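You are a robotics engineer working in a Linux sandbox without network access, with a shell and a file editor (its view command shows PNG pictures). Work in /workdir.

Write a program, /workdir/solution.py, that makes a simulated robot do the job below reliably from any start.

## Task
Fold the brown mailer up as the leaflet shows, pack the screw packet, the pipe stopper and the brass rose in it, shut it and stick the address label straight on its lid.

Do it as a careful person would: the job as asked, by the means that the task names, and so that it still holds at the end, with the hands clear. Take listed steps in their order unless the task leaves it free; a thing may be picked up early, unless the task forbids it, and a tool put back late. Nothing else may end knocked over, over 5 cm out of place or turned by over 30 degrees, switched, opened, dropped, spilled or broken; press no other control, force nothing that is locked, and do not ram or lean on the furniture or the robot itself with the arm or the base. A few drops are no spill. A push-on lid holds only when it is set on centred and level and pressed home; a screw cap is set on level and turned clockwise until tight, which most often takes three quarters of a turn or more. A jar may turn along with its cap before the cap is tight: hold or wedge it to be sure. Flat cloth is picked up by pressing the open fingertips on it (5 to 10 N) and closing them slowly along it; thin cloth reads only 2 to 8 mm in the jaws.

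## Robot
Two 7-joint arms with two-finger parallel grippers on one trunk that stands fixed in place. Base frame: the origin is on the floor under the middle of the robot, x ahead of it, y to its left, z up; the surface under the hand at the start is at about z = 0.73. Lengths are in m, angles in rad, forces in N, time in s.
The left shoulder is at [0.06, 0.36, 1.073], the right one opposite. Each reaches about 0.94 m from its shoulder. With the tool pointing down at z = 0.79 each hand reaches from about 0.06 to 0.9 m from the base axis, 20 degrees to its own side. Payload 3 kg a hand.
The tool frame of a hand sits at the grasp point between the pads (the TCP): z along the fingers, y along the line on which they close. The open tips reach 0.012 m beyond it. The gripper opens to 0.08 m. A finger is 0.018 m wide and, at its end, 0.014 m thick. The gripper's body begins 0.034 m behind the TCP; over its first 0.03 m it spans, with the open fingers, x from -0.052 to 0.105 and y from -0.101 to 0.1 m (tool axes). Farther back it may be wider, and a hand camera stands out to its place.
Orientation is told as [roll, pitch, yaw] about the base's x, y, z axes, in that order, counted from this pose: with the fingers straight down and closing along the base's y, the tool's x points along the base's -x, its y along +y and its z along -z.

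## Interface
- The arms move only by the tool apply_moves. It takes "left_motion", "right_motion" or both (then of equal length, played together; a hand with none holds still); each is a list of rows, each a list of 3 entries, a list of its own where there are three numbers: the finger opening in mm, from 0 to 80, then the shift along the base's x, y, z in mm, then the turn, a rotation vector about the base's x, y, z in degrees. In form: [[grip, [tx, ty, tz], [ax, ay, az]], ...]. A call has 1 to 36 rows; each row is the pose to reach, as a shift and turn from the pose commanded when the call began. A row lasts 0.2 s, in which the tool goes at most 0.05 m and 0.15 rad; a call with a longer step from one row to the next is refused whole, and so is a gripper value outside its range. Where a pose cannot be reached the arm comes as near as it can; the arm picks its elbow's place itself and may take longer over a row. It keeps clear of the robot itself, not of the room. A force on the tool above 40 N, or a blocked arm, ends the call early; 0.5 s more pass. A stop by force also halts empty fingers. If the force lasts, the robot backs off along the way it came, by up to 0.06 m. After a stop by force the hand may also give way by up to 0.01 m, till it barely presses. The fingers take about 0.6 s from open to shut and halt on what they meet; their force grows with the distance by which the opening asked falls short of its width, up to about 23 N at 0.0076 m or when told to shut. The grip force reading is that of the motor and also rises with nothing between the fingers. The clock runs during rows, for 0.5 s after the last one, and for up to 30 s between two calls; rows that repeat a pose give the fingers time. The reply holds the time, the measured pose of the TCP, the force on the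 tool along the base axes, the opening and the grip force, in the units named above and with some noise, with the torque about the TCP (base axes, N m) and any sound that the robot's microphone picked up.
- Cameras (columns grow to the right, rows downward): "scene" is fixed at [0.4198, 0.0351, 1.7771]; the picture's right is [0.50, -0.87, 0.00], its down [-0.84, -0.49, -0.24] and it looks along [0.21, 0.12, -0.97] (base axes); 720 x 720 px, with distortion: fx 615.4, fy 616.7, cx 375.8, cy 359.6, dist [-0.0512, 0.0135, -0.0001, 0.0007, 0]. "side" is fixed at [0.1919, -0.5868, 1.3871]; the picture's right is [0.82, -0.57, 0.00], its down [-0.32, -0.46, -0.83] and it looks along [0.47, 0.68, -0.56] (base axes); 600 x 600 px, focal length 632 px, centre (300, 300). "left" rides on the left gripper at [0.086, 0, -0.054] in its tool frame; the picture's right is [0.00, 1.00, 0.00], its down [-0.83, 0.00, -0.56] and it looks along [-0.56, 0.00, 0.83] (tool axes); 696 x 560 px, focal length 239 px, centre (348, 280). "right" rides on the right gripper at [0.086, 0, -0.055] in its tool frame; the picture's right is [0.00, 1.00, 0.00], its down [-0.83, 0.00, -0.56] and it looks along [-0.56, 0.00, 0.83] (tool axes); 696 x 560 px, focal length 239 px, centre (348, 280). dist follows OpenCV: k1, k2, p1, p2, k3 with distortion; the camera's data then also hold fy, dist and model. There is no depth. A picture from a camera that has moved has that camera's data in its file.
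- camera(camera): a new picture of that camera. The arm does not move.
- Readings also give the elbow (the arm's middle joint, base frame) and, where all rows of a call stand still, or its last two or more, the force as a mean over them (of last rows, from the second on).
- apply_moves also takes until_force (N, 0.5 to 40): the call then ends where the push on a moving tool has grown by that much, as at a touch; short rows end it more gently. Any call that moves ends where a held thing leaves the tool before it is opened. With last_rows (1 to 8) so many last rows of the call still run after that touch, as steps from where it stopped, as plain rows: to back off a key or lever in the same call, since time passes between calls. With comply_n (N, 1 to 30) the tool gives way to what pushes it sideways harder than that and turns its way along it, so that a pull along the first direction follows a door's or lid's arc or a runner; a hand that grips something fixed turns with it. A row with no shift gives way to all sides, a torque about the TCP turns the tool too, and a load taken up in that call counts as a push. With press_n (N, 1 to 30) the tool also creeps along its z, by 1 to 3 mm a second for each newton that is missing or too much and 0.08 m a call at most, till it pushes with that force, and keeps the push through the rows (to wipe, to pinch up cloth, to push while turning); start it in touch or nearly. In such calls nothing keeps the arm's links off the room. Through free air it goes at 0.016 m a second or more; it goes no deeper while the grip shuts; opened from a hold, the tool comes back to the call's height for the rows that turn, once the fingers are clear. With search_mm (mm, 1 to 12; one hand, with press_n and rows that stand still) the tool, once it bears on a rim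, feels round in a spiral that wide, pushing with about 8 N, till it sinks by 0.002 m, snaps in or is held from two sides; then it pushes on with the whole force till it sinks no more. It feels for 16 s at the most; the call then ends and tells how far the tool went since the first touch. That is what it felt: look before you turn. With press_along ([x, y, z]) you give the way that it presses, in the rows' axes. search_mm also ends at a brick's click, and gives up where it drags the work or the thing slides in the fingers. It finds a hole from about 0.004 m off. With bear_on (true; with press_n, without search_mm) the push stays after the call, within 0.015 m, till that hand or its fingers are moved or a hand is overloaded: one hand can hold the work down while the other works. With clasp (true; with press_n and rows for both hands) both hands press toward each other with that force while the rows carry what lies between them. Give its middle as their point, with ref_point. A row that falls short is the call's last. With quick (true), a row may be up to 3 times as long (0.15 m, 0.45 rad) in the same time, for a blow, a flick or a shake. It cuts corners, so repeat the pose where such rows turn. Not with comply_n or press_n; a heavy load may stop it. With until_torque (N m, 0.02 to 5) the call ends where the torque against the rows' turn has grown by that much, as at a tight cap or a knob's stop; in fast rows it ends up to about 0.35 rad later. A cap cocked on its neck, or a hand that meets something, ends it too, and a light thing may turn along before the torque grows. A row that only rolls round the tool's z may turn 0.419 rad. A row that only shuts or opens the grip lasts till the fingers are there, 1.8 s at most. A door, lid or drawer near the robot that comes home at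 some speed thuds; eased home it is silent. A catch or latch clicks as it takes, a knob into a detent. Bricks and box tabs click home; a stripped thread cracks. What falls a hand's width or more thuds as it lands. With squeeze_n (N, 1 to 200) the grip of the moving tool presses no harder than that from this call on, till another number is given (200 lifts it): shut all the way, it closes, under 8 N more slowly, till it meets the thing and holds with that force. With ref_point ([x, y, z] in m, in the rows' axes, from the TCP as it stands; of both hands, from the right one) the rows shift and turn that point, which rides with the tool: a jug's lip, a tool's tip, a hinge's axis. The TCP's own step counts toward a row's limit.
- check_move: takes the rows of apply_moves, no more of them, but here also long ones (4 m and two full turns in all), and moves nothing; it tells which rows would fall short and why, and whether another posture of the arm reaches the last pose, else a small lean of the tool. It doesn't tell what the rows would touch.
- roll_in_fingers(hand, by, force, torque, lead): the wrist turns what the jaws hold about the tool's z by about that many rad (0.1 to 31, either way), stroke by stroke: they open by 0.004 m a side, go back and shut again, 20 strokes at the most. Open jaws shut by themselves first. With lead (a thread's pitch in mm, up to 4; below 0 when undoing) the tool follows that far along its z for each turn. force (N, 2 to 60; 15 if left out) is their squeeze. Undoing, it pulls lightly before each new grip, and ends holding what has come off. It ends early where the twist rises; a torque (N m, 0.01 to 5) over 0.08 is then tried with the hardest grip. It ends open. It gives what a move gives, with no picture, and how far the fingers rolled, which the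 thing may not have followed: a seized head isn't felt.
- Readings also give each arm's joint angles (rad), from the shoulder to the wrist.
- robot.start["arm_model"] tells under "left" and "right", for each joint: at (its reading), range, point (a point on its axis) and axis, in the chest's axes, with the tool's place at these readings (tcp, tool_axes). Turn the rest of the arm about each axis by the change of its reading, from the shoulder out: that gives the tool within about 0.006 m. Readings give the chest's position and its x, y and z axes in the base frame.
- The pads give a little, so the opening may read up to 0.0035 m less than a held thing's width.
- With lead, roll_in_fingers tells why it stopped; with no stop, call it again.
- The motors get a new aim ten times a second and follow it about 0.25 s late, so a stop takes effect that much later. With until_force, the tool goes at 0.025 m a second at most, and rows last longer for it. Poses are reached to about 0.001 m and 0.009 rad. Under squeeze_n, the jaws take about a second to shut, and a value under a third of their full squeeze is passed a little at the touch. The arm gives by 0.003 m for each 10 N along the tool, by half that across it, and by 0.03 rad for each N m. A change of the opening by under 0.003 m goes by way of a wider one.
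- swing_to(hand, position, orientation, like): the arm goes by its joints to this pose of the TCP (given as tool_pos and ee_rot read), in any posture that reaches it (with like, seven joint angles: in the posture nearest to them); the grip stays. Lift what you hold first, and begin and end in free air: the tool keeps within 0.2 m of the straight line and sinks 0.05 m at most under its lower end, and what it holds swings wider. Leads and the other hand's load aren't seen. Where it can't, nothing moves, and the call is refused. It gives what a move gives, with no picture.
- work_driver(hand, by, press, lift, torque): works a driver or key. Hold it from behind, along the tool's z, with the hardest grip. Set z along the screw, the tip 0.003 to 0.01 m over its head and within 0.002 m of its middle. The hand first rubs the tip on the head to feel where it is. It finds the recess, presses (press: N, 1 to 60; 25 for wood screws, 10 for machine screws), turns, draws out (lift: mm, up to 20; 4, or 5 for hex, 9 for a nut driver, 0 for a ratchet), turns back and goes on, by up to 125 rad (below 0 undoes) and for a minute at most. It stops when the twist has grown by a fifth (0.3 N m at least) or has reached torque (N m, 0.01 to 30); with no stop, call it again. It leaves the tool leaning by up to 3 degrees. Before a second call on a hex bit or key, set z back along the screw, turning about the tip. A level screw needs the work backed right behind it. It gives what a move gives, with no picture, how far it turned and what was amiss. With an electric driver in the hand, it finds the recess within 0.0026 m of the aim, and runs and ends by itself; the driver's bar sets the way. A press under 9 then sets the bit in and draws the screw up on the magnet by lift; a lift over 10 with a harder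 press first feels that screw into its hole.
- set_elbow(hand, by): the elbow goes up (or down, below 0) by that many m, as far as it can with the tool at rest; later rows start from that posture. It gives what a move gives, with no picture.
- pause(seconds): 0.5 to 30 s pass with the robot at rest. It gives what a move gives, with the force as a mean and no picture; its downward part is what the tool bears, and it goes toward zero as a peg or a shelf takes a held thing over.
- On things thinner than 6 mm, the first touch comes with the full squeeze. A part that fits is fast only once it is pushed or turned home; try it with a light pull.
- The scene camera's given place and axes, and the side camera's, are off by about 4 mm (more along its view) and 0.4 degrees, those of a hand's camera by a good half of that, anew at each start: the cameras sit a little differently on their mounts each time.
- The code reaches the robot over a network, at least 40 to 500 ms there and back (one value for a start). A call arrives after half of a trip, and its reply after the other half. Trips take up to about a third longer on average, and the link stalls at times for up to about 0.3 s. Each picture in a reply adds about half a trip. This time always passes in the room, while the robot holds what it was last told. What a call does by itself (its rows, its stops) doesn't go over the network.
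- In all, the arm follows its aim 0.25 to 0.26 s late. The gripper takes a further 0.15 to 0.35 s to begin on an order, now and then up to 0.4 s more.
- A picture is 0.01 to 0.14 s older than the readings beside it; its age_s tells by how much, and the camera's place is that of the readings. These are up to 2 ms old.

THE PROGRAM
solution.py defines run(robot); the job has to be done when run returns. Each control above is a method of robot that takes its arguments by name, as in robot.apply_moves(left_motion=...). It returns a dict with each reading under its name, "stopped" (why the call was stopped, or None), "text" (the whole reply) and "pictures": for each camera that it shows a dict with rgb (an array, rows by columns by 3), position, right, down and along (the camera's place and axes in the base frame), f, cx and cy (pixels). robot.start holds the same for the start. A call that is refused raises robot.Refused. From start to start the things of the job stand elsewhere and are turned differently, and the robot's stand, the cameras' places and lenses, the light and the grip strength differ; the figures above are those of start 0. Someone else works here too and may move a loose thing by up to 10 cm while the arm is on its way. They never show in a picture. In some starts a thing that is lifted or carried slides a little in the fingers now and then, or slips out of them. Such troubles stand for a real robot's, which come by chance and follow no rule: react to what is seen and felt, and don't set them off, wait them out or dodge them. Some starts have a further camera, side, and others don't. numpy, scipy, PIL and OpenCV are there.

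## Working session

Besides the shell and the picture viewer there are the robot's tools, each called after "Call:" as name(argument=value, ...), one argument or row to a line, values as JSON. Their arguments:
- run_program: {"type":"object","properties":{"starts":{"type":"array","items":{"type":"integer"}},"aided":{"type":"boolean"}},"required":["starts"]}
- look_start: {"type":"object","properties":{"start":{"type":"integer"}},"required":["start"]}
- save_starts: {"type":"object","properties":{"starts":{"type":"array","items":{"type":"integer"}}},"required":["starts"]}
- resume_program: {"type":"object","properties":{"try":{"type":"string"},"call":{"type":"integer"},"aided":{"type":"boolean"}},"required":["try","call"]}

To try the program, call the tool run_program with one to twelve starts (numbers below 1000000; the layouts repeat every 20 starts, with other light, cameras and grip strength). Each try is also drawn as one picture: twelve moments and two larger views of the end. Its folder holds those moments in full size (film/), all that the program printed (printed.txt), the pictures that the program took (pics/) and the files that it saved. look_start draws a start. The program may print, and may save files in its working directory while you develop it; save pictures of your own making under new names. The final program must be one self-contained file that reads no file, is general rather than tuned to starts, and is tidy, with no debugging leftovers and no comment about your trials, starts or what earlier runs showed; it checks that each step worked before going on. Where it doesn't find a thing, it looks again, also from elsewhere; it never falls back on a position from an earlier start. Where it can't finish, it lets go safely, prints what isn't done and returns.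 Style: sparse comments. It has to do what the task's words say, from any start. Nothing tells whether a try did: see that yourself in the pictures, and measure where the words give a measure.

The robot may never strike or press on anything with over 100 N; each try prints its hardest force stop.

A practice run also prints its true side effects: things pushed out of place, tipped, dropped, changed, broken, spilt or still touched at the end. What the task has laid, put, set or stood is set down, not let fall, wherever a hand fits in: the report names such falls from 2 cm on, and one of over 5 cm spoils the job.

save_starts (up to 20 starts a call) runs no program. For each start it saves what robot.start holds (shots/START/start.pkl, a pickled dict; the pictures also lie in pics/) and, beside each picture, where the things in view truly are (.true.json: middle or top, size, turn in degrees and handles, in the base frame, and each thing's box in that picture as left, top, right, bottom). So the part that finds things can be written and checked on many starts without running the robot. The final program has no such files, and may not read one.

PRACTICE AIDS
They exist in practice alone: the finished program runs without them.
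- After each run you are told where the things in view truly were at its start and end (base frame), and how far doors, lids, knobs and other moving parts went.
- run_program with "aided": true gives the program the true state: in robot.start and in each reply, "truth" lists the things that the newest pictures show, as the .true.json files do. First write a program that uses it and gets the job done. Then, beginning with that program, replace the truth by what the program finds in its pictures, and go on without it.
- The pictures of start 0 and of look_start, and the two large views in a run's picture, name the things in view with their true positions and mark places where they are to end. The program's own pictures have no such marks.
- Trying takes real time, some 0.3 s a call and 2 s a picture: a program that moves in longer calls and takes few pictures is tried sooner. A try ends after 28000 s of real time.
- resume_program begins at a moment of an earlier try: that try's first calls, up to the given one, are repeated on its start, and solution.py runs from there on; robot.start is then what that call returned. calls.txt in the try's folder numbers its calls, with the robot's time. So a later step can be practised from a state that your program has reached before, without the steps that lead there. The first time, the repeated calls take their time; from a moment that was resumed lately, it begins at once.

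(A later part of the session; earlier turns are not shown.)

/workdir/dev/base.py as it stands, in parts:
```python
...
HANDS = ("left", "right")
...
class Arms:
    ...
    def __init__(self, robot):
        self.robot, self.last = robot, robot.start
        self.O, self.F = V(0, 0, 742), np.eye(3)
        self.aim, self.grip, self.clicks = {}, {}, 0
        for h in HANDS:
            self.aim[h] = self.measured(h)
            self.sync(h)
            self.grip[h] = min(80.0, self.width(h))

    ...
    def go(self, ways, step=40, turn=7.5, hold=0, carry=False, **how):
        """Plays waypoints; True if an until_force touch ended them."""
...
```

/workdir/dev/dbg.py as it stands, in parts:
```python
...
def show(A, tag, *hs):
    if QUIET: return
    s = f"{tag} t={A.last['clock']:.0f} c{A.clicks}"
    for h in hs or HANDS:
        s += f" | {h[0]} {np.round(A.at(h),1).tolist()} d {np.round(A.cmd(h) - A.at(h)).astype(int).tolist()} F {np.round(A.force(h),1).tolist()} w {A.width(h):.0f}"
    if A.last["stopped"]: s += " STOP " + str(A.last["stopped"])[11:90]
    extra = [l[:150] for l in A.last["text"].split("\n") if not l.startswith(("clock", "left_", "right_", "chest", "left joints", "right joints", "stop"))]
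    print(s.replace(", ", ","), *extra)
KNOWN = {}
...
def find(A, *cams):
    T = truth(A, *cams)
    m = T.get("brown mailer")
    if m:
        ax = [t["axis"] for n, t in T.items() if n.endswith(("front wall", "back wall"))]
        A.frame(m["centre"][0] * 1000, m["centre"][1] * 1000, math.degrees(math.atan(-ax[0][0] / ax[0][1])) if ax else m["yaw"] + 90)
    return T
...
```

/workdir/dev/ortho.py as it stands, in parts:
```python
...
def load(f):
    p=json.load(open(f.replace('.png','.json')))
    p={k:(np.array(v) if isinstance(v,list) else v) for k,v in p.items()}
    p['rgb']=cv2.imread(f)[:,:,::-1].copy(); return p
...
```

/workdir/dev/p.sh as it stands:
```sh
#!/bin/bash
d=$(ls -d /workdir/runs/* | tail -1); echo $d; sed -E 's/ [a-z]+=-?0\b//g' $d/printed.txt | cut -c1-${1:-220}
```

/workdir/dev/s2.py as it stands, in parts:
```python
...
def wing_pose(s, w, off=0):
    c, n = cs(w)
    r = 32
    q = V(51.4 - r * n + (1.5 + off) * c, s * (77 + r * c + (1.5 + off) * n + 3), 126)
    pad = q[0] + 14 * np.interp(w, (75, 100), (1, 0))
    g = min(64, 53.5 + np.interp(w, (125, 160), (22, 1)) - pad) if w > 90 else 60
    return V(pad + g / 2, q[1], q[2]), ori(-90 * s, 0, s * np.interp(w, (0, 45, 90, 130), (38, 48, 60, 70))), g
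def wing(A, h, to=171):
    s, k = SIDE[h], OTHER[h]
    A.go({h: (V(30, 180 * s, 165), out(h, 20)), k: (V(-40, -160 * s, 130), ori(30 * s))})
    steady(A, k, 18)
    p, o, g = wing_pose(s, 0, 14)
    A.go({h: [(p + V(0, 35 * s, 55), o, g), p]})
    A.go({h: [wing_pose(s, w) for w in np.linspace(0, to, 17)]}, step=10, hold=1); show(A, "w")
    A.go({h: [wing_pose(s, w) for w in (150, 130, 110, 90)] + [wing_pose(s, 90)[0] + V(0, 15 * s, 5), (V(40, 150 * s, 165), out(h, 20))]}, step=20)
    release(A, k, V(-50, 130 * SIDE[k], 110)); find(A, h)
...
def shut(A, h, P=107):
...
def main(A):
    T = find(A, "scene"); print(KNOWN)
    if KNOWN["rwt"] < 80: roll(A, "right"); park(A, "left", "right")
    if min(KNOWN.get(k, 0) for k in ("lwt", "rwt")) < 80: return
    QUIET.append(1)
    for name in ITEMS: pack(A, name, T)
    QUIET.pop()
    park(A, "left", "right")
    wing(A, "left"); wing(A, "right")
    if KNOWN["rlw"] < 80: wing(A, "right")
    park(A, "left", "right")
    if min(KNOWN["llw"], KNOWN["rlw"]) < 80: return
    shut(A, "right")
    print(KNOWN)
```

```bash
cd /workdir; cat runs/072_start8/printed.txt | cut -c1-260; ls runs/072_start8 runs/072_start8/pics runs/072_start8/film; cat runs/071_start8/printed.txt | cut -c1-260
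```

```text
   T: lbe=89 liw=90 low=90 lwt=89 rbe=85 riw=63 row=51 rwt=52 box [448,-40,1] y0 t0
{'lbe': 89, 'liw': 90, 'low': 90, 'lwt': 89, 'rbe': 85, 'riw': 63, 'row': 51, 'rwt': 52}
palm t=534 c1 | r [-4.5,-84.8,18.8] d [0,-1,-2] F [-3.4,-1.3,7.1] w 10 heard: click
palm t=536 c1 | r [-4.0,-85.0,16.0] d [-1,0,-5] F [-1.2,-0.4,14.5] w 10
palm t=538 c1 | r [-3.9,-84.6,15.3] d [-1,-1,-9] F [-0.8,-5.0,28.1] w 10
   T: rbe=89 rfe=89 riw=89 row=90 rwt=91 box [3,0,1] y1 t0
moved [-0.072 -0.02   0.   ]
moved [0. 0. 0.]
park e1.39 q0.2,0.6,-1.2 -> e1.25 q-1.2,1.1,-0.3
steady t=616 c1 | r [-55.3,-37.9,60.3] d [0,0,-7] F [-2.6,-6.0,22.9] w 34
w t=623 c1 | l [52.0,52.3,127.7] d [-2,-4,-2] F [3.6,7.8,3.4] w 11 | r [-54.6,-38.1,58.3] d [0,0,-5] F [-1.3,-4.4,15.9] w 34
   T: fw=83 llw=61 box [17,-19,1] y-14 t0
steady t=637 c1 | l [-53.3,37.9,59.9] d [-2,0,-7] F [-3.2,2.9,18.3] w 34
w t=644 c1 | l [-52.3,40.7,58.4] d [-3,-3,-5] F [-0.1,6.9,14.8] w 34 | r [52.4,-53.3,125.9] d [-3,5,0] F [3.5,-10.9,4.3] w 9
   T: lfe=89 rlw=56 box [16,20,1] y1 t0
steady t=657 c1 | l [-54.0,39.4,59.8] d [-1,-1,-6] F [-0.4,3.5,14.8] w 34
w t=664 c1 | l [-53.6,39.0,59.8] d [-2,-1,-6] F [0.5,2.0,13.9] w 34 | r [50.0,-49.6,124.9] d [0,1,1] F [0.3,-0.5,0.3] w 9
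   T: rlw=92 tf=8 box [-1,-1,1] y1 t0
park e1.34 q-0.7,0.8,-0.6 -> e1.24 q-1.2,1.1,-0.4
park e1.36 q-0.7,0.7,-0.9 -> e1.24 q-1.2,1.1,-0.5
runs/072_start8:
calls.txt
film
film.png
pics
printed.txt
solution.py

runs/072_start8/film:
00_505s.png
01_506s.png
02_506s.png
03_534s.png
04_563s.png
05_563s.png
06_594s.png
07_594s.png
08_626s.png
09_664s.png
10_664s.png
11_677s.png

runs/072_start8/pics:
362_side.json
362_side.png
363_scene.json
363_scene.png
382_right.json
382_right.png
383_side.json
383_side.png
392_left.json
392_left.png
394_left.json
394_left.png
416_left.json
416_left.png
425_right.json
425_right.png
435_right.json
435_right.png
   T: lbe=89 liw=90 low=90 lwt=89 rbe=85 riw=63 row=51 rwt=52 box [448,-40,1] y0 t0
{'lbe': 89, 'liw': 90, 'low': 90, 'lwt': 89, 'rbe': 85, 'riw': 63, 'row': 51, 'rwt': 52}
palm t=536 | r [-5.8,-84.7,19.4] d [1,-1,-3] F [-0.9,1.0,6.0] w 10 heard: click
palm t=538 | r [-5.9,-84.8,15.9] d [1,-1,-5] F [0.1,-3.5,15.7] w 10
palm t=540 | r [-5.8,-84.5,15.7] d [1,-1,-9] F [-3.4,-5.0,25.0] w 10
   T: rbe=89 rfe=89 riw=89 row=90 rwt=91 box [2,-1,1] y1 t0
grip t=560 | l [204.5,337.3,3.2] d [0,0,0] F [0.4,0.4,0.0] w 45
down t=566 | l [-13.5,-24.5,20.0] d [-1,-1,-1] F [-0.2,0.5,-0.1] w 45
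   T: bw=88 fw=87 tf=28 box [0,0,1] y1 t0
moved [-0.072 -0.02   0.   ]
   T: box [0,0,1] y1 t0
moved [0. 0. 0.]
grip t=582 | l [-101.4,322.0,3.6] d [0,1,0] F [0.1,0.3,0.8] w 39
down t=587 | l [-13.4,25.9,19.5] d [-1,0,0] F [0.4,1.1,-0.8] w 39
grip t=597 | l [67.5,266.4,5.3] d [-1,1,0] F [-0.7,-0.8,-0.6] w 51
down t=601 | l [14.5,-1.0,25.1] d [0,1,0] F [-0.4,0.0,-0.3] w 51
park e1.39 q0.2,0.6,-1.3 -> e1.25 q-1.2,1.1,-0.3
steady t=619 | r [-55.8,-38.3,60.6] d [1,0,-7] F [-2.0,-4.2,16.4] w 35
w t=626 | l [49.6,48.5,126.4] d [0,0,0] F [1.9,3.2,1.7] w 10 | r [-55.6,-38.3,59.7] d [1,0,-6] F [-2.7,-4.9,14.1] w 34
   T: fw=84 llw=93 tf=22 box [6,-6,1] y-5 t0
steady t=642 | l [-54.0,38.3,60.1] d [-1,0,-6] F [-0.0,2.6,12.8] w 34
w t=648 | l [-53.9,39.3,59.3] d [-1,-1,-6] F [-0.6,4.6,12.4] w 34 | r [50.0,-52.1,126.2] d [0,3,0] F [2.3,-6.0,2.6] w 10
   T: lfe=89 rlw=86 tf=18 box [7,11,1] y4 t0
park e1.35 q-0.7,0.8,-0.5 -> e1.25 q-1.2,1.1,-0.3
park e1.34 q-0.8,0.8,-0.8 -> e1.24 q-1.2,1.1,-0.6
tover t=678 | r [43.6,-0.1,134.3] d [0,0,-1] F [1.0,-2.0,2.3] w 19
   T: bw=91 l=4 tf=146 box [9,-1,1] y4 t0
l45 t=682 | r [-9.9,-1.5,106.3] d [-1,2,-1] F [0.9,0.5,2.7] w 41
   T: l=38 tf=120 box [-4,-1,1] y3 t0
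l60 t=686 | r [-11.3,0.0,85.4] d [0,0,-3] F [-0.6,-1.1,5.8] w 56
   T: l=49 rlw=88 box [-5,-1,1] y3 t0
l68 t=688 | r [-7.5,0.2,73.5] d [1,0,-4] F [-2.5,-1.0,9.8] w 77
   T: l=53 tf=112 box [-3,-1,1] y3 t0
l90 t=693 | r [-42.3,0.4,63.9] d [0,0,-2] F [-0.5,-2.6,6.0] w 77
   T: l=84 tf=93 box [-27,0,1] y4 t0
push t=696 | r [-42.9,0.7,60.5] d [1,-1,-3] F [-0.6,-1.6,7.2] w 77
   T: l=91 tf=88 box [-27,0,1] y4 t0
   T: l=51 tf=82 box [-27,0,1] y3 t0
   T: l=69 box [0,0,1] y3 t0
label [  7.7 -22.5  86. ] -86.0 40
laid t=719 | r [-8.8,-27.0,76.6] d [-1,-1,-2] F [4.3,-2.1,9.3] w 0
   T: l=84 tf=36 box [-4,0,1] y3 t0
label [  1.7 -21.1  73. ] -86.0 24
press t=724 | l [19.7,-0.3,70.2] d [0,-1,-6] F [-5.9,6.8,18.3] w 0 | r [-9.6,-26.4,75.7] d [0,-2,-1] F [3.9,-0.0,4.5] w 0
off t=729 | l [19.9,-0.7,69.4] d [0,0,-5] F [-4.7,2.5,15.8] w 0 | r [-44.7,-28.0,84.7] d [0,0,0] F [0.5,0.6,-0.7] w 9
   T: l=87 tf=15 box [-4,0,1] y3 t0
label [  0.7 -22.1  65. ] -86.0 6
   T: l=65 tf=39 box [-14,5,1] y5 t0
label [ -3.1 -17.8  80. ] -84.0 24
stamp t=736 | l [11.7,8.2,64.4] d [-1,1,-6] F [-1.6,4.4,15.1] w 0
stamp t=743 | l [-12.9,9.5,64.3] d [2,-1,-6] F [-2.6,1.3,16.3] w 0
   T: l=53 box [-35,-45,1] y4 t0
label [-19. -67.  88.] -85.0 36
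   T: box [-35,-45,1] y4 t0
```

```bash
cd /workdir; cat dev/model.py; cat dev/hh.py; cat dev/ortho.py; cat dev/ik.py; cat dev/mont.py; cat dev/mk.sh
```

```text
import sys, math, numpy as np, cv2
sys.path.insert(0, '/workdir/dev')
from base_old import rot, ori, V, X, Y, Z
def sym(h): return h + [(u, -v) for u, v in h[::-1]]
def mir(P, su, sv): return [(u * su, v * sv) for u, v in P]
EAR = [(54.5, 85), (108, 85), (108, 107), (92, 132), (54.5, 132)]
WING = [(113, 77), (203, 77), (186, 128), (156, 128), (142, 120), (132, 112), (123, 103), (117, 92)]
PAN = {"floor": (None, None, None, sym([(-51.4, 88.2), (51.4, 88.2)])),
       "front": ("floor", (-51.4, 0), Y, sym([(-110.5, 85), (-51.4, 85)])),
       "back": ("floor", (51.4, 0), -Y, sym([(51.4, 85), (110.3, 85)])),
       "lid": ("back", (110.3, 0), -Y, sym([(110.3, 77), (210, 77)])),
       "tuck": ("lid", (210, 0), -Y, sym([(210, 73), (241, 73), (256, 66), (262.5, 51)]))}
for n, s in (("L", 1), ("R", -1)):
    PAN["fear" + n] = ("front", (0, 85 * s), X * s, mir(EAR, -1, s))
    PAN["bear" + n] = ("back", (0, 85 * s), X * s, mir(EAR, 1, s))
    PAN["wing" + n] = ("lid", (0, 77 * s), X * s, mir(WING, 1, s))
    PAN["outer" + n] = ("floor", (0, 88.2 * s), X * s, mir([(-53, 88.2), (53, 88.2), (53, 147.2), (-53, 147.2)], 1, s))
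    PAN["top" + n] = ("outer" + n, (0, 147.2 * s), X * s, mir([(-48.5, 147.2), (48.5, 147.2), (48.5, 154), (-48.5, 154)], 1, s))
    PAN["inner" + n] = ("top" + n, (0, 154 * s), X * s, mir([(-48.5, 154), (48.5, 154), (45.5, 209.5), (-45.5, 209.5)], 1, s))
def frames(a):
    T = {}
    for n, (par, h, ax, P) in PAN.items():
        if par is None: T[n] = (np.eye(3), np.zeros(3)); continue
        R0, t0 = T[par]; R = rot(ax, a.get(n, 0)); h = V(*h, 1.5)
        T[n] = (R0 @ R, t0 + R0 @ (h - R @ h))
    return T
def fill(P, d=2.5):
    P = np.array(P, np.float32); out = []
    for a, b in zip(P, np.roll(P, -1, 0)):
        out += list(np.linspace(a, b, int(np.linalg.norm(b - a) / 1.5) + 2))
    for u in np.arange(P[:, 0].min(), P[:, 0].max(), d):
        for v in np.arange(P[:, 1].min(), P[:, 1].max(), d):
            if cv2.pointPolygonTest(P, (float(u), float(v)), False) > 0: out.append((u, v))
    return np.c_[np.array(out), np.full(len(out), 1.5)]
PTS = {n: fill(p[3]) for n, p in PAN.items()}
from scipy.spatial import ConvexHull
def hull(*levels):
    return np.array([(x, y, -h) for h, x0, x1, y0, y1 in levels for x in (x0, x1) for y in (y0, y1)], float)
def hand(g):
    H = {}
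    for n, s in (("f+", 1), ("f-", -1)):
        H[n + "tip"] = hull((0, -9, 9, s * g / 2, s * (g / 2 + 14)), (20, -9, 9, s * g / 2, s * (g / 2 + 15)))
        H[n + "up"] = hull((16, -9, 9, s * (g / 2 + 2), s * (g / 2 + 14.5)), (46, -10.5, 10.5, s * (g / 2 + 2), s * (g / 2 + 26)))
    H["body"] = np.r_[hull((46, -17, 17, -101, 101), (105, -21, 21, -101, 101)), hull((80, -31, 31, -35, 35), (112, -31, 31, -35, 35))]
    H["block"] = hull((57, -52, -30, -15, 15), (95, -52, -30, -15, 15))
    H["cam"] = hull((54, 75, 113, -15, 15), (92, 75, 113, -15, 15))
    H["strut"] = hull((70, 80, 95, -6, 6), (115, 25, 40, -6, 6))
    c = np.radians(np.arange(0, 360, 30))
    H["wrist"] = np.array([(r * math.cos(t), r * math.sin(t), -h) for t in c for r, h in ((44, 112), (52, 200), (50, 280))])
    return H
_H = {}
def hulls(g):
    g = round(g)
    if g not in _H: _H[g] = {n: (P, ConvexHull(P).equations) for n, P in hand(g).items()}
    return _H[g]
def check(p, R, g, a, lim=6, extra=None):
    T = frames(a); out = []
    W = {n: PTS[n] @ T[n][0].T + T[n][1] for n in PAN}
    W.update(extra or {})
    for hn, (P, E) in hulls(g).items():
        z = (P @ R.T + p)[:, 2].min()
        if z < lim: out.append((z, hn, "board"))
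        for n, Q in W.items():
            d = (((Q - p) @ R) @ E[:, :3].T + E[:, 3]).max(1).min() - 1.5
            if d < lim: out.append((d, hn, n))
    return " ".join(f"{h}/{n}:{d:.1f}" for d, h, n in sorted(out))
def cloud(p, R, g):
    rng = np.random.default_rng(0); out = []
    for P, E in hulls(g).values():
        i = ConvexHull(P).simplices; w = rng.dirichlet([.5] * 3, (len(i), 40))
        out.append(np.einsum('tkw,twd->tkd', w, P[i]).reshape(-1, 3))
    return np.concatenate(out) @ R.T + p
import sys; sys.path.insert(0,'/workdir/dev')
import model
from model import frames
exec(open('/workdir/dev/base.py').read()); exec(open('/workdir/dev/s1.py').read())
from scipy.spatial import cKDTree
def hh(a,b): return round(cKDTree(model.cloud(a[0],mat(a[1]),a[2])).query(model.cloud(b[0],mat(b[1]),b[2]))[0].min(),1)
def ck(p,o,g,a,lim=3,skip='tip'): return ' '.join(w for w in model.check(p,mat(o),g,a,lim).split() if not (skip and skip in w))
import json,numpy as np,cv2
def load(f):
    p=json.load(open(f.replace('.png','.json')))
    p={k:(np.array(v) if isinstance(v,list) else v) for k,v in p.items()}
    p['rgb']=cv2.imread(f)[:,:,::-1].copy(); return p
def project(p,P):
    d=np.asarray(P,float)-p['position']; z=d@p['along']; x=d@p['right']/z; y=d@p['down']/z
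    if 'dist' in p:
        k1,k2,p1,p2,k3=p['dist']; r=x*x+y*y; s=1+k1*r+k2*r*r+k3*r**3
        x,y=x*s+2*p1*x*y+p2*(r+2*x*x),y*s+p1*(r+2*y*y)+2*p2*x*y
    return np.stack([p['cx']+p['f']*x,p['cy']+p.get('fy',p['f'])*y],-1)
def ortho(p,c,z,u0,u1,v0,v1,res,off=-0.5):
    u=np.arange(u1,u0,-res); v=np.arange(v1,v0,-res)
    U,V=np.meshgrid(u,v,indexing='ij')
    q=project(p,np.stack([c[0]+U,c[1]+V,U*0+z],-1)).astype(np.float32)+off
    return cv2.remap(p['rgb'],q[...,0],q[...,1],cv2.INTER_CUBIC)
def grid(im,u0,u1,v0,v1,res,step=0.01):
    im=im.copy(); o=im.copy()
    for u in np.arange(np.ceil(u0/step),u1/step)*step:
        y=int(round((u1-u)/res)); cv2.line(o,(0,y),(im.shape[1],y),(255,255,255),1); cv2.putText(im,f'{u*1000:.0f}',(0,y+4),0,0.4,(255,255,0)); cv2.putText(o,f'{u*1000:.0f}',(0,y+4),0,0.4,(255,255,0))
    for v in np.arange(np.ceil(v0/step),v1/step)*step:
        x=int(round((v1-v)/res)); cv2.line(o,(x,12),(x,im.shape[0]),(255,255,255),1); cv2.putText(im,f'{v*1000:.0f}',(x-10,10),0,0.35,(255,255,0)); cv2.putText(o,f'{v*1000:.0f}',(x-10,10),0,0.35,(255,255,0))
    return cv2.addWeighted(im,0.75,o,0.25,0)
import pickle, numpy as np
from scipy.spatial.transform import Rotation as Rot
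M = pickle.load(open('/workdir/shots/8/start.pkl', 'rb'))['arm_model']
CH = np.array([0, 0, 1.073])
def fk(h, q):
    m = M[h]; R, t = np.eye(3), np.zeros(3); A, P = [], []
    for a, p, d in zip(np.array(m['axis']), np.array(m['point']), q - np.array(m['at'])):
        A.append(R @ a); P.append(R @ p + t + CH)
        r = Rot.from_rotvec(a * d).as_matrix(); t = t + R @ (p - r @ p); R = R @ r
    return R @ np.array(m['tcp']) + t + CH, R @ np.array(m['tool_axes']).T, np.array(A), np.array(P)
def ik(h, q, p, R, n=12):
    lo, hi = np.array(M[h]['range']).T
    for _ in range(n):
        p0, R0, A, P = fk(h, q)
        e = np.r_[p - p0, 0.3 * Rot.from_matrix(R @ R0.T).as_rotvec()]
        J = np.r_[np.cross(A, p0 - P).T, 0.3 * A.T]; Ji = J.T @ np.linalg.inv(J @ J.T + 1e-4 * np.eye(6))
        q = np.clip(q + Ji @ e + 0.02 * (np.eye(7) - Ji @ J) @ (((lo + hi) / 2 - q) / (hi - lo) * 3), lo, hi)
    return q, np.linalg.norm(e)
def follow(h, poses, xy, mat):
    q = np.array(M[h]['at']); out = []
    p0, R0, _, _ = fk(h, q); o0 = np.zeros(3)
    for P in poses:
        R = mat(P[1]); p = (np.array([*xy, 742]) + P[0] - 12 * R[:, 2]) / 1000
        n = int(max(np.linalg.norm(p - p0) / 0.03, np.abs(P[1] - o0).max() / 10)) + 1
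        for t in np.arange(1, n + 1) / n: q, e = ik(h, q, p0 + (p - p0) * t, mat(o0 + (P[1] - o0) * t), 6)
        p0, o0 = p, P[1]; out.append((q, e))
    return out
import sys
from PIL import Image, ImageDraw
def mont(files,out,cols=3,w=None):
    ims=[Image.open(f).convert('RGB') for f in files]
    if w: ims=[i.resize((w,int(i.height*w/i.width))) for i in ims]
    W=max(i.width for i in ims);H=max(i.height for i in ims)
    M=Image.new('RGB',(W*min(cols,len(ims)),H*((len(ims)+cols-1)//cols)))
    for k,(i,f) in enumerate(zip(ims,files)):
        ImageDraw.Draw(i).text((4,4),f.split('/')[-1],fill=(255,255,0))
        M.paste(i,((k%cols)*W,(k//cols)*H))
    M.save(out)
if __name__=='__main__':
    mont(sys.argv[4:],sys.argv[1],int(sys.argv[2]),int(sys.argv[3]) or None)
#!/bin/bash
cd /workdir; cat dev/base.py dev/dbg.py dev/s1.py "$@" > solution.py; python3 -m py_compile solution.py
```

```bash
cd /workdir; python3 dev/mont.py dev/m0.png 3 600 runs/072_start8/pics/416_left.png runs/072_start8/pics/425_right.png runs/072_start8/pics/435_right.png runs/072_start8/film/08_626s.png runs/072_start8/film/09_664s.png runs/072_start8/pics/383_side.png; ls runs/071_start8/pics; python3 - <<'E'
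import json
t=json.load(open('/workdir/shots/8/pics/000_scene.true.json')) if False else None
import glob
f=glob.glob('/workdir/shots/8/*/*.true.json')+glob.glob('/workdir/shots/8/*.true.json')
print(f)
d=json.load(open([x for x in f if 'scene' in x][0]))
for t in d['things']: print(t)
E
```

```text
362_side.json
362_side.png
363_scene.json
363_scene.png
383_right.json
383_right.png
384_side.json
384_side.png
393_left.json
393_left.png
395_left.json
395_left.png
417_left.json
417_left.png
426_right.json
426_right.png
437_right.json
437_right.png
439_right.json
439_right.png
441_right.json
441_right.png
443_right.json
443_right.png
444_left.json
444_left.png
446_right.json
446_right.png
447_left.json
447_left.png
449_right.json
449_right.png
450_left.json
450_left.png
453_right.json
453_right.png
454_scene.json
454_scene.png
455_side.json
455_side.png
459_right.json
459_right.png
462_left.json
462_left.png
465_left.json
465_left.png
466_right.json
466_right.png
468_left.json
468_left.png
475_left.json
475_left.png
477_scene.json
477_scene.png
478_side.json
478_side.png
['/workdir/shots/8/pics/000_side.true.json', '/workdir/shots/8/pics/000_scene.true.json', '/workdir/shots/8/pics/000_right.true.json', '/workdir/shots/8/pics/000_left.true.json']
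{'name': 'brown mailer', 'centre': [0.438, -0.04, 0.743], 'size': [0.176, 0.103, 0.003], 'yaw': -90.0, 'tilt': 0, 'foot_top_z': [0.742, 0.745], 'box': [320, 367, 432, 441]}
{'name': 'screw packet', 'centre': [0.523, 0.224, 0.75], 'size': [0.052, 0.034, 0.017], 'yaw': -109.0, 'tilt': 0, 'foot_top_z': [0.742, 0.759], 'box': [196, 360, 233, 387]}
{'name': 'brown mailer inside', 'top': [0.442, -0.04, 0.745], 'size': [0.132, 0.076], 'yaw': -90.0}
{'name': 'pipe stopper', 'centre': [0.415, 0.3, 0.75], 'size': [0.042, 0.042, 0.017], 'yaw': -7.0, 'tilt': 0, 'foot_top_z': [0.742, 0.759], 'box': [159, 429, 186, 456]}
{'name': 'brass rose', 'centre': [0.649, 0.3, 0.75], 'size': [0.046, 0.046, 0.017], 'yaw': -109.0, 'tilt': 0, 'foot_top_z': [0.742, 0.759], 'box': [161, 299, 184, 317]}
{'name': 'address label', 'centre': [0.493, -0.34, 0.817], 'size': [0.08, 0.044, 0.0], 'yaw': -90.0, 'tilt': 0, 'foot_top_z': [0.817, 0.818], 'box': [528, 320, 582, 351]}
{'name': 'brown mailer left inner wall', 'centre': [0.438, 0.143, 0.743], 'handles': [[0.438, 0.164, 0.743]], 'moves': 'turns', 'axis': [1.0, 0.0, 0.0], 'pivot': [0.438, 0.114, 0.743], 'now': -0.0, 'shut_open': [90.0, 0.0], 'box': [247, 387, 286, 447]}
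{'name': 'brown mailer right lid wing', 'centre': [0.599, -0.138, 0.743], 'handles': [[0.609, -0.159, 0.743]], 'moves': 'turns', 'axis': [-1.0, 0.0, 0.0], 'pivot': [0.597, -0.117, 0.743], 'now': 0.0, 'shut_open': [90.0, 0.0], 'box': [404, 289, 435, 335]}
{'name': 'brown mailer left wall top', 'centre': [0.438, 0.111, 0.743], 'moves': 'turns', 'axis': [1.0, 0.0, 0.0], 'pivot': [0.438, 0.107, 0.743], 'now': -0.0, 'shut_open': [90.0, 0.0], 'box': [282, 387, 290, 444]}
{'name': 'brown mailer right back ear', 'centre': [0.518, -0.147, 0.743], 'handles': [[0.514, -0.164, 0.743]], 'moves': 'turns', 'axis': [-1.0, 0.0, 0.0], 'pivot': [0.52, -0.125, 0.743], 'now': 0.0, 'shut_open': [90.0, 0.0], 'box': [416, 336, 447, 367]}
{'name': 'label feeder', 'centre': [0.554, -0.34, 0.779], 'size': [0.12, 0.118, 0.075], 'yaw': -90.0, 'tilt': 0, 'foot_top_z': [0.742, 0.817], 'box': [497, 271, 588, 349]}
{'name': 'brown mailer left outer wall', 'centre': [0.438, 0.078, 0.743], 'moves': 'turns', 'axis': [1.0, 0.0, 0.0], 'pivot': [0.438, 0.048, 0.743], 'now': 0.0, 'shut_open': [90.0, 0.0], 'box': [284, 381, 326, 446]}
{'name': 'brown mailer lid', 'centre': [0.598, -0.04, 0.743], 'moves': 'turns', 'axis': [0.0, -1.0, 0.0], 'pivot': [0.549, -0.04, 0.743], 'now': -0.0, 'shut_open': [90.0, 0.0], 'box': [317, 285, 412, 347]}
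{'name': 'brown mailer tuck flap', 'centre': [0.674, -0.04, 0.743], 'handles': [[0.692, -0.04, 0.743]], 'moves': 'turns', 'axis': [0.0, -1.0, 0.0], 'pivot': [0.648, -0.04, 0.743], 'now': -0.0, 'shut_open': [90.0, 0.0], 'box': [318, 261, 400, 295]}
{'name': 'brown mailer left back ear', 'centre': [0.518, 0.068, 0.743], 'handles': [[0.514, 0.085, 0.743]], 'moves': 'turns', 'axis': [1.0, 0.0, 0.0], 'pivot': [0.52, 0.045, 0.743], 'now': 0.0, 'shut_open': [90.0, 0.0], 'box': [292, 349, 322, 382]}
{'name': 'brown mailer back wall', 'centre': [0.519, -0.04, 0.743], 'moves': 'turns', 'axis': [0.0, -1.0, 0.0], 'pivot': [0.49, -0.04, 0.743], 'now': -0.0, 'shut_open': [90.0, 0.0], 'box': [318, 336, 421, 381]}
```

View /workdir/dev/m0.png

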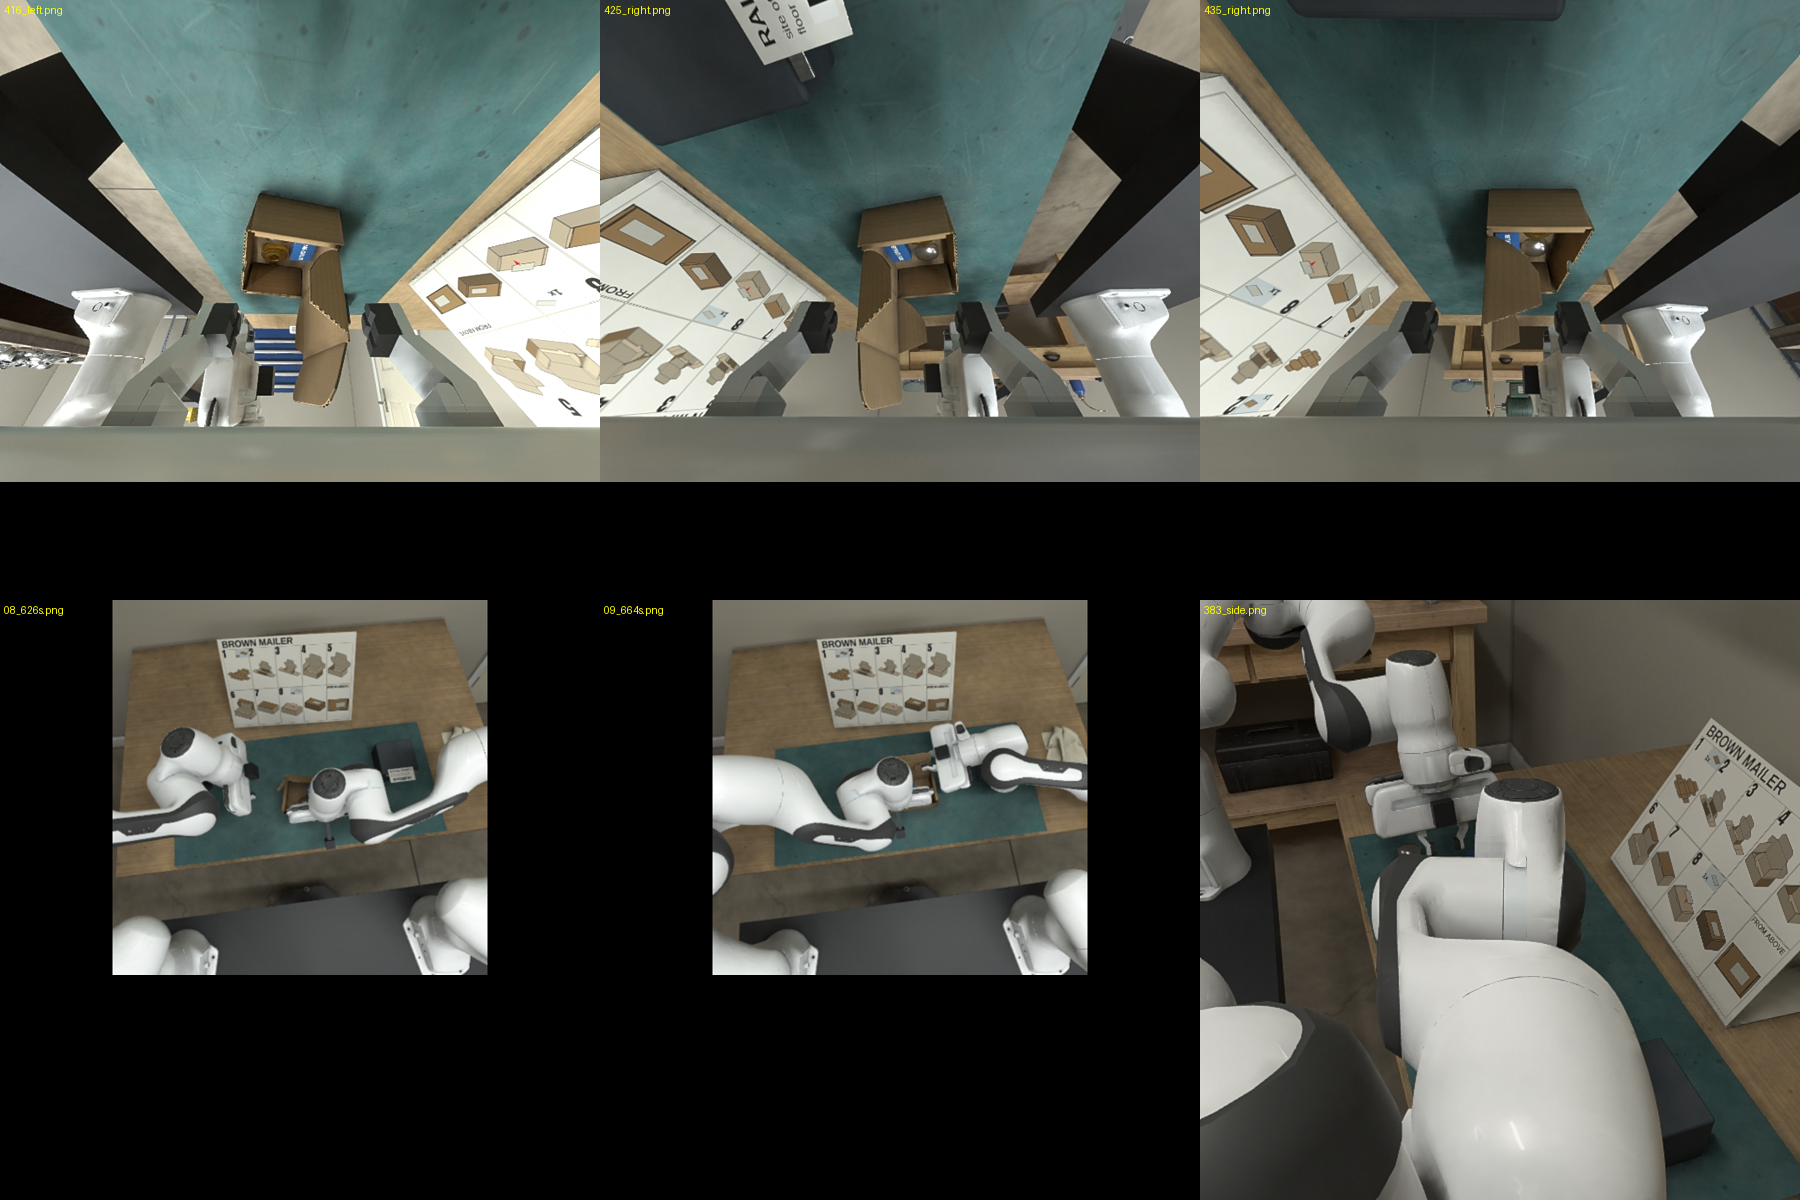

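```bash
cd /workdir; python3 - <<'E'
s=open('dev/s2.py').read()
s=s.replace('''    A.go({h: [wing_pose(s, w) for w in np.linspace(0, to, 17)]}, step=10, hold=1); show(A, "w")
''','''    A.go({h: [wing_pose(s, w) for w in np.linspace(0, 105, 11)]}, step=10, hold=1); show(A, "w1")
    A.go({h: [wing_pose(s, w) for w in (90, 75, 60, 45)] + [wing_pose(s, 35, 6)] + [wing_pose(s, w) for w in np.linspace(45, to, 13)]}, step=10, hold=1); show(A, "w2")
''').replace("    r = 32\n","    r = 35\n")
s=s.replace('''    wing(A, "left"); wing(A, "right")
    if KNOWN["rlw"] < 80: wing(A, "right")
''','''    for h in HANDS:
        wing(A, h)
        if KNOWN[h[0] + "lw"] < 80: wing(A, h)
''').replace('''    shut(A, "right")
''','''    find(A, "right"); shut(A, "right")
''')
open('dev/s2.py','w').write(s)
E
bash dev/mk.sh dev/s2.py
```

```text
(no output)
```

Call:
resume_program(
  try="062_start8",
  call=315,
  aided=true,
)

```text
start 8: the program ran to its end; ended at 717 s after 91 calls; force stops 0; side effects: none; picture: runs/073_start8/film.png
truly, at the start (base frame, m): brown mailer middle [0.438, -0.04, 0.743], turned -90.0 degrees; screw packet middle [0.523, 0.224, 0.75], turned -109.0 degrees; brown mailer inside top [0.442, -0.04, 0.745], turned -90.0 degrees; pipe stopper middle [0.415, 0.3, 0.75], turned -7.0 degrees; brass rose middle [0.649, 0.3, 0.75], turned -109.0 degrees; address label middle [0.493, -0.34, 0.817], turned -90.0 degrees; brown mailer left inner wall middle [0.438, 0.143, 0.743], turned to -0.0 degrees (shut 90.0, open 0.0); brown mailer right lid wing middle [0.599, -0.138, 0.743], turned to 0.0 degrees (shut 90.0, open 0.0); brown mailer left wall top middle [0.438, 0.111, 0.743], turned to -0.0 degrees (shut 90.0, open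 0.0); brown mailer right back ear middle [0.518, -0.147, 0.743], turned to 0.0 degrees (shut 90.0, open 0.0); label feeder middle [0.554, -0.34, 0.779], turned -90.0 degrees; brown mailer left outer wall middle [0.438, 0.078, 0.743], turned to 0.0 degrees (shut 90.0, open 0.0); brown mailer lid middle [0.598, -0.04, 0.743], turned to -0.0 degrees (shut 90.0, open 0.0); brown mailer tuck flap middle [0.674, -0.04, 0.743], turned to -0.0 degrees (shut 90.0, open 0.0); brown mailer left back ear middle [0.518, 0.068, 0.743], turned to 0.0 degrees (shut 90.0, open 0.0); brown mailer back wall middle [0.519, -0.04, 0.743], turned to -0.0 degrees (shut 90.0, open 0.0)
truly, at the end (base frame, m): brown mailer middle [0.462, -0.039, 0.743], turned -88.0 degrees; screw packet middle [0.489, -0.039, 0.753], turned -85.0 degrees; pipe stopper middle [0.444, -0.013, 0.753], turned 54.0 degrees; address label middle [0.493, -0.34, 0.817], turned -90.0 degrees; brown mailer right lid wing middle [0.461, -0.116, 0.814], turned to 88.9 degrees (shut 90.0, open 0.0); brown mailer right wall top middle [0.464, -0.124, 0.803], turned to 90.1 degrees (shut 90.0, open 0.0); brown mailer left lid wing middle [0.457, 0.038, 0.814], turned to 90.7 degrees (shut 90.0, open 0.0); brown mailer left wall top middle [0.459, 0.046, 0.803], turned to 88.4 degrees (shut 90.0, open 0.0); brown mailer right outer wall middle [0.464, -0.127, 0.773], turned to 89.5 degrees (shut 90.0, open 0.0); brown mailer right front ear middle [0.432, -0.125, 0.774], turned to 89.4 degrees (shut 90.0, open 0.0); brown mailer left outer wall middle [0.459, 0.05, 0.773], turned to 89.5 degrees (shut 90.0, open 0.0); brown mailer left inner wall middle [0.46, 0.043, 0.774], turned to 90.9 degrees (shut 90.0, open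 0.0); brown mailer left front ear middle [0.427, 0.045, 0.774], turned to 89.4 degrees (shut 90.0, open 0.0); brown mailer tuck flap middle [0.405, -0.04, 0.866], turned to 22.6 degrees (shut 90.0, open 0.0); brown mailer lid middle [0.471, -0.039, 0.831], turned to 53.3 degrees (shut 90.0, open 0.0); label feeder middle [0.554, -0.34, 0.779], turned -90.0 degrees
truly, parts that move: brown mailer left inner wall turns from 90 (shut) to 0 (open) degrees: -0 at the start, -0 to 90.9 on the way, 90.9 at the end; brown mailer right lid wing turns from 90 (shut) to 0 (open) degrees: 0 at the start, 0 to 168.5 on the way, 88.9 at the end; brown mailer left wall top turns from 90 (shut) to 0 (open) degrees: -0 at the start, -0 to 89.2 on the way, 88.4 at the end; brown mailer right back ear turns from 90 (shut) to 0 (open) degrees: 0 at the start, 0 to 89.8 on the way, 89.4 at the end; brown mailer left outer wall turns from 90 (shut) to 0 (open) degrees: 0 at the start, 0 to 89.5 on the way, 89.5 at the end; brown mailer lid turns from 90 (shut) to 0 (open) degrees: -0 at the start, -1.4 to 88.1 on the way, 53.3 at the end; brown mailer tuck flap turns from 90 (shut) to 0 (open) degrees: -0 at the start, -0 to 96.8 on the way, 22.6 at the end; brown mailer left back ear turns from 90 (shut) to 0 (open) degrees: 0 at the start, 0 to 89.5 on the way, 89.4 at the end
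   T: lbe=89 liw=90 low=90 lwt=89 rbe=85 riw=63 row=51 rwt=52 box [448,-40,1] y0 t0
{'lbe': 89, 'liw': 90, 'low': 90, 'lwt': 89, 'rbe': 85, 'riw': 63, 'row': 51, 'rwt': 52}
palm t=534 c1 | r [-4.2,-84.9,18.5] d [-1,-1,-2] F [-3.3,-0.8,6.3] w 10 heard: click
palm t=536 c1 | r [-4.0,-85.1,16.5] d [-1,0,-6] F [-1.1,0.7,15.5] w 10
palm t=538 c1 | r [-3.8,-84.8,15.5] d [-1,-1,-9] F [-1.1,-4.6,27.3] w 10
   T: rbe=89 rfe=89 riw=88 row=90 rwt=91 box [1,0,1] y1 t0
moved [-0.072 -0.02   0.   ]
moved [0. 0. 0.]
park e1.39 q0.2,0.6,-1.2 -> e1.25 q-1.2,1.1,-0.3
steady t=616 c1 | r [-55.4,-37.4,60.3] d [0,-1,-6] F [-0.3,-1.8,21.7] w 35
w1 t=622 c1 | l [44.7,72.3,127.7] d [2,0,-2] F [1.0,3.1,-0.8] w 58 | r [-55.3,-37.5,60.1] d [0,-1,-6] F [-0.7,-3.0,21.1] w 34
w2 t=628 c1 | l [49.2,46.0,127.1] d [0,0,-1] F [0.1,0.7,0.8] w 10 | r [-55.4,-37.4,60.2] d [0,-1,-6] F [-3.0,-2.2,20.9] w 34
   T: llw=91 tf=22 box [2,0,1] y0 t0
steady t=643 c1 | l [-54.4,37.7,60.1] d [0,0,-7] F [-2.2,4.9,19.3] w 34
w1 t=648 c1 | l [-54.4,37.6,59.6] d [0,0,-6] F [-2.8,3.4,18.6] w 34 | r [46.4,-74.3,125.2] d [0,2,1] F [0.4,-3.9,0.2] w 58
w2 t=654 c1 | l [-53.8,37.4,59.9] d [-1,0,-7] F [-0.7,3.7,19.5] w 34 | r [49.9,-45.7,125.0] d [0,0,1] F [-0.2,-1.7,-0.5] w 10
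   T: fw=84 lfe=89 rlw=89 box [2,1,1] y2 t0
park e1.35 q-0.8,0.8,-0.6 -> e1.25 q-1.2,1.1,-0.3
park e1.35 q-0.8,0.7,-0.8 -> e1.25 q-1.2,1.1,-0.5
   T: box [0,0,1] y2 t0
t t=681 c1 | r [32.7,-0.2,150.5] d [0,0,-1] F [-0.3,0.0,2.4] w 42
   T: bw=91 l=7 tf=97 box [14,1,1] y2 t0
l50 t=685 c1 | r [-19.5,0.5,97.6] d [1,0,0] F [-1.5,0.1,2.2] w 46
   T: l=56 tf=80 box [15,0,1] y2 t0
l62 t=688 c1 | r [-23.4,-0.6,81.9] d [0,1,-1] F [-0.9,0.5,1.3] w 48
   T: l=67 tf=73 box [19,0,1] y2 t0
l71 t=691 c1 | r [-31.8,-0.6,77.9] d [-1,1,0] F [0.1,-0.9,1.0] w 36
   T: l=74 tf=56 box [19,-1,1] y2 t0
l92 t=695 c1 | r [-56.3,-0.4,62.9] d [0,0,-4] F [-2.1,-3.3,13.0] w 70
   T: l=88 tf=6 box [9,0,1] y2 t0
push t=698 c1 | r [-56.4,-0.0,62.1] d [0,0,-9] F [-4.7,-6.0,26.0] w 70
   T: tf=3 box [9,0,1] y1 t0
   T: tf=23 box [9,0,1] y2 t0
   T: box [0,0,1] y2 t0
{'lbe': 89, 'liw': 90, 'low': 90, 'lwt': 89, 'rbe': 89, 'riw': 88, 'row': 90, 'rwt': 91, 'rfe': 89, 'bw': 91, 'fw': 84, 'tf': 23, 'llw': 91, 'lfe': 89, 'rlw': 89, 'l': 88}
```

```bash
cd /workdir; bash dev/p.sh | cut -c1-240
```

```text
/workdir/runs/073_start8
   T: lbe=89 liw=90 low=90 lwt=89 rbe=85 riw=63 row=51 rwt=52 box [448,-40,1] y0 t0
{'lbe': 89, 'liw': 90, 'low': 90, 'lwt': 89, 'rbe': 85, 'riw': 63, 'row': 51, 'rwt': 52}
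palm t=534 c1 | r [-4.2,-84.9,18.5] d [-1,-1,-2] F [-3.3,-0.8,6.3] w 10 heard: click
palm t=536 c1 | r [-4.0,-85.1,16.5] d [-1,0,-6] F [-1.1,0.7,15.5] w 10
palm t=538 c1 | r [-3.8,-84.8,15.5] d [-1,-1,-9] F [-1.1,-4.6,27.3] w 10
   T: rbe=89 rfe=89 riw=88 row=90 rwt=91 box [1,0,1] y1 t0
moved [-0.072 -0.02   0.   ]
moved [0. 0. 0.]
park e1.39 q0.2,0.6,-1.2 -> e1.25 q-1.2,1.1,-0.3
steady t=616 c1 | r [-55.4,-37.4,60.3] d [0,-1,-6] F [-0.3,-1.8,21.7] w 35
w1 t=622 c1 | l [44.7,72.3,127.7] d [2,0,-2] F [1.0,3.1,-0.8] w 58 | r [-55.3,-37.5,60.1] d [0,-1,-6] F [-0.7,-3.0,21.1] w 34
w2 t=628 c1 | l [49.2,46.0,127.1] d [0,0,-1] F [0.1,0.7,0.8] w 10 | r [-55.4,-37.4,60.2] d [0,-1,-6] F [-3.0,-2.2,20.9] w 34
   T: llw=91 tf=22 box [2,0,1] y0 t0
steady t=643 c1 | l [-54.4,37.7,60.1] d [0,0,-7] F [-2.2,4.9,19.3] w 34
w1 t=648 c1 | l [-54.4,37.6,59.6] d [0,0,-6] F [-2.8,3.4,18.6] w 34 | r [46.4,-74.3,125.2] d [0,2,1] F [0.4,-3.9,0.2] w 58
w2 t=654 c1 | l [-53.8,37.4,59.9] d [-1,0,-7] F [-0.7,3.7,19.5] w 34 | r [49.9,-45.7,125.0] d [0,0,1] F [-0.2,-1.7,-0.5] w 10
   T: fw=84 lfe=89 rlw=89 box [2,1,1] y2 t0
park e1.35 q-0.8,0.8,-0.6 -> e1.25 q-1.2,1.1,-0.3
park e1.35 q-0.8,0.7,-0.8 -> e1.25 q-1.2,1.1,-0.5
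   T: box [0,0,1] y2 t0
t t=681 c1 | r [32.7,-0.2,150.5] d [0,0,-1] F [-0.3,0.0,2.4] w 42
   T: bw=91 l=7 tf=97 box [14,1,1] y2 t0
l50 t=685 c1 | r [-19.5,0.5,97.6] d [1,0,0] F [-1.5,0.1,2.2] w 46
   T: l=56 tf=80 box [15,0,1] y2 t0
l62 t=688 c1 | r [-23.4,-0.6,81.9] d [0,1,-1] F [-0.9,0.5,1.3] w 48
   T: l=67 tf=73 box [19,0,1] y2 t0
l71 t=691 c1 | r [-31.8,-0.6,77.9] d [-1,1,0] F [0.1,-0.9,1.0] w 36
   T: l=74 tf=56 box [19,-1,1] y2 t0
l92 t=695 c1 | r [-56.3,-0.4,62.9] d [0,0,-4] F [-2.1,-3.3,13.0] w 70
   T: l=88 tf=6 box [9,0,1] y2 t0
push t=698 c1 | r [-56.4,-0.0,62.1] d [0,0,-9] F [-4.7,-6.0,26.0] w 70
   T: tf=3 box [9,0,1] y1 t0
   T: tf=23 box [9,0,1] y2 t0
   T: box [0,0,1] y2 t0
{'lbe': 89, 'liw': 90, 'low': 90, 'lwt': 89, 'rbe': 89, 'riw': 88, 'row': 90, 'rwt': 91, 'rfe': 89, 'bw': 91, 'fw': 84, 'tf': 23, 'llw': 91, 'lfe': 89, 'rlw': 89, 'l': 88}
```

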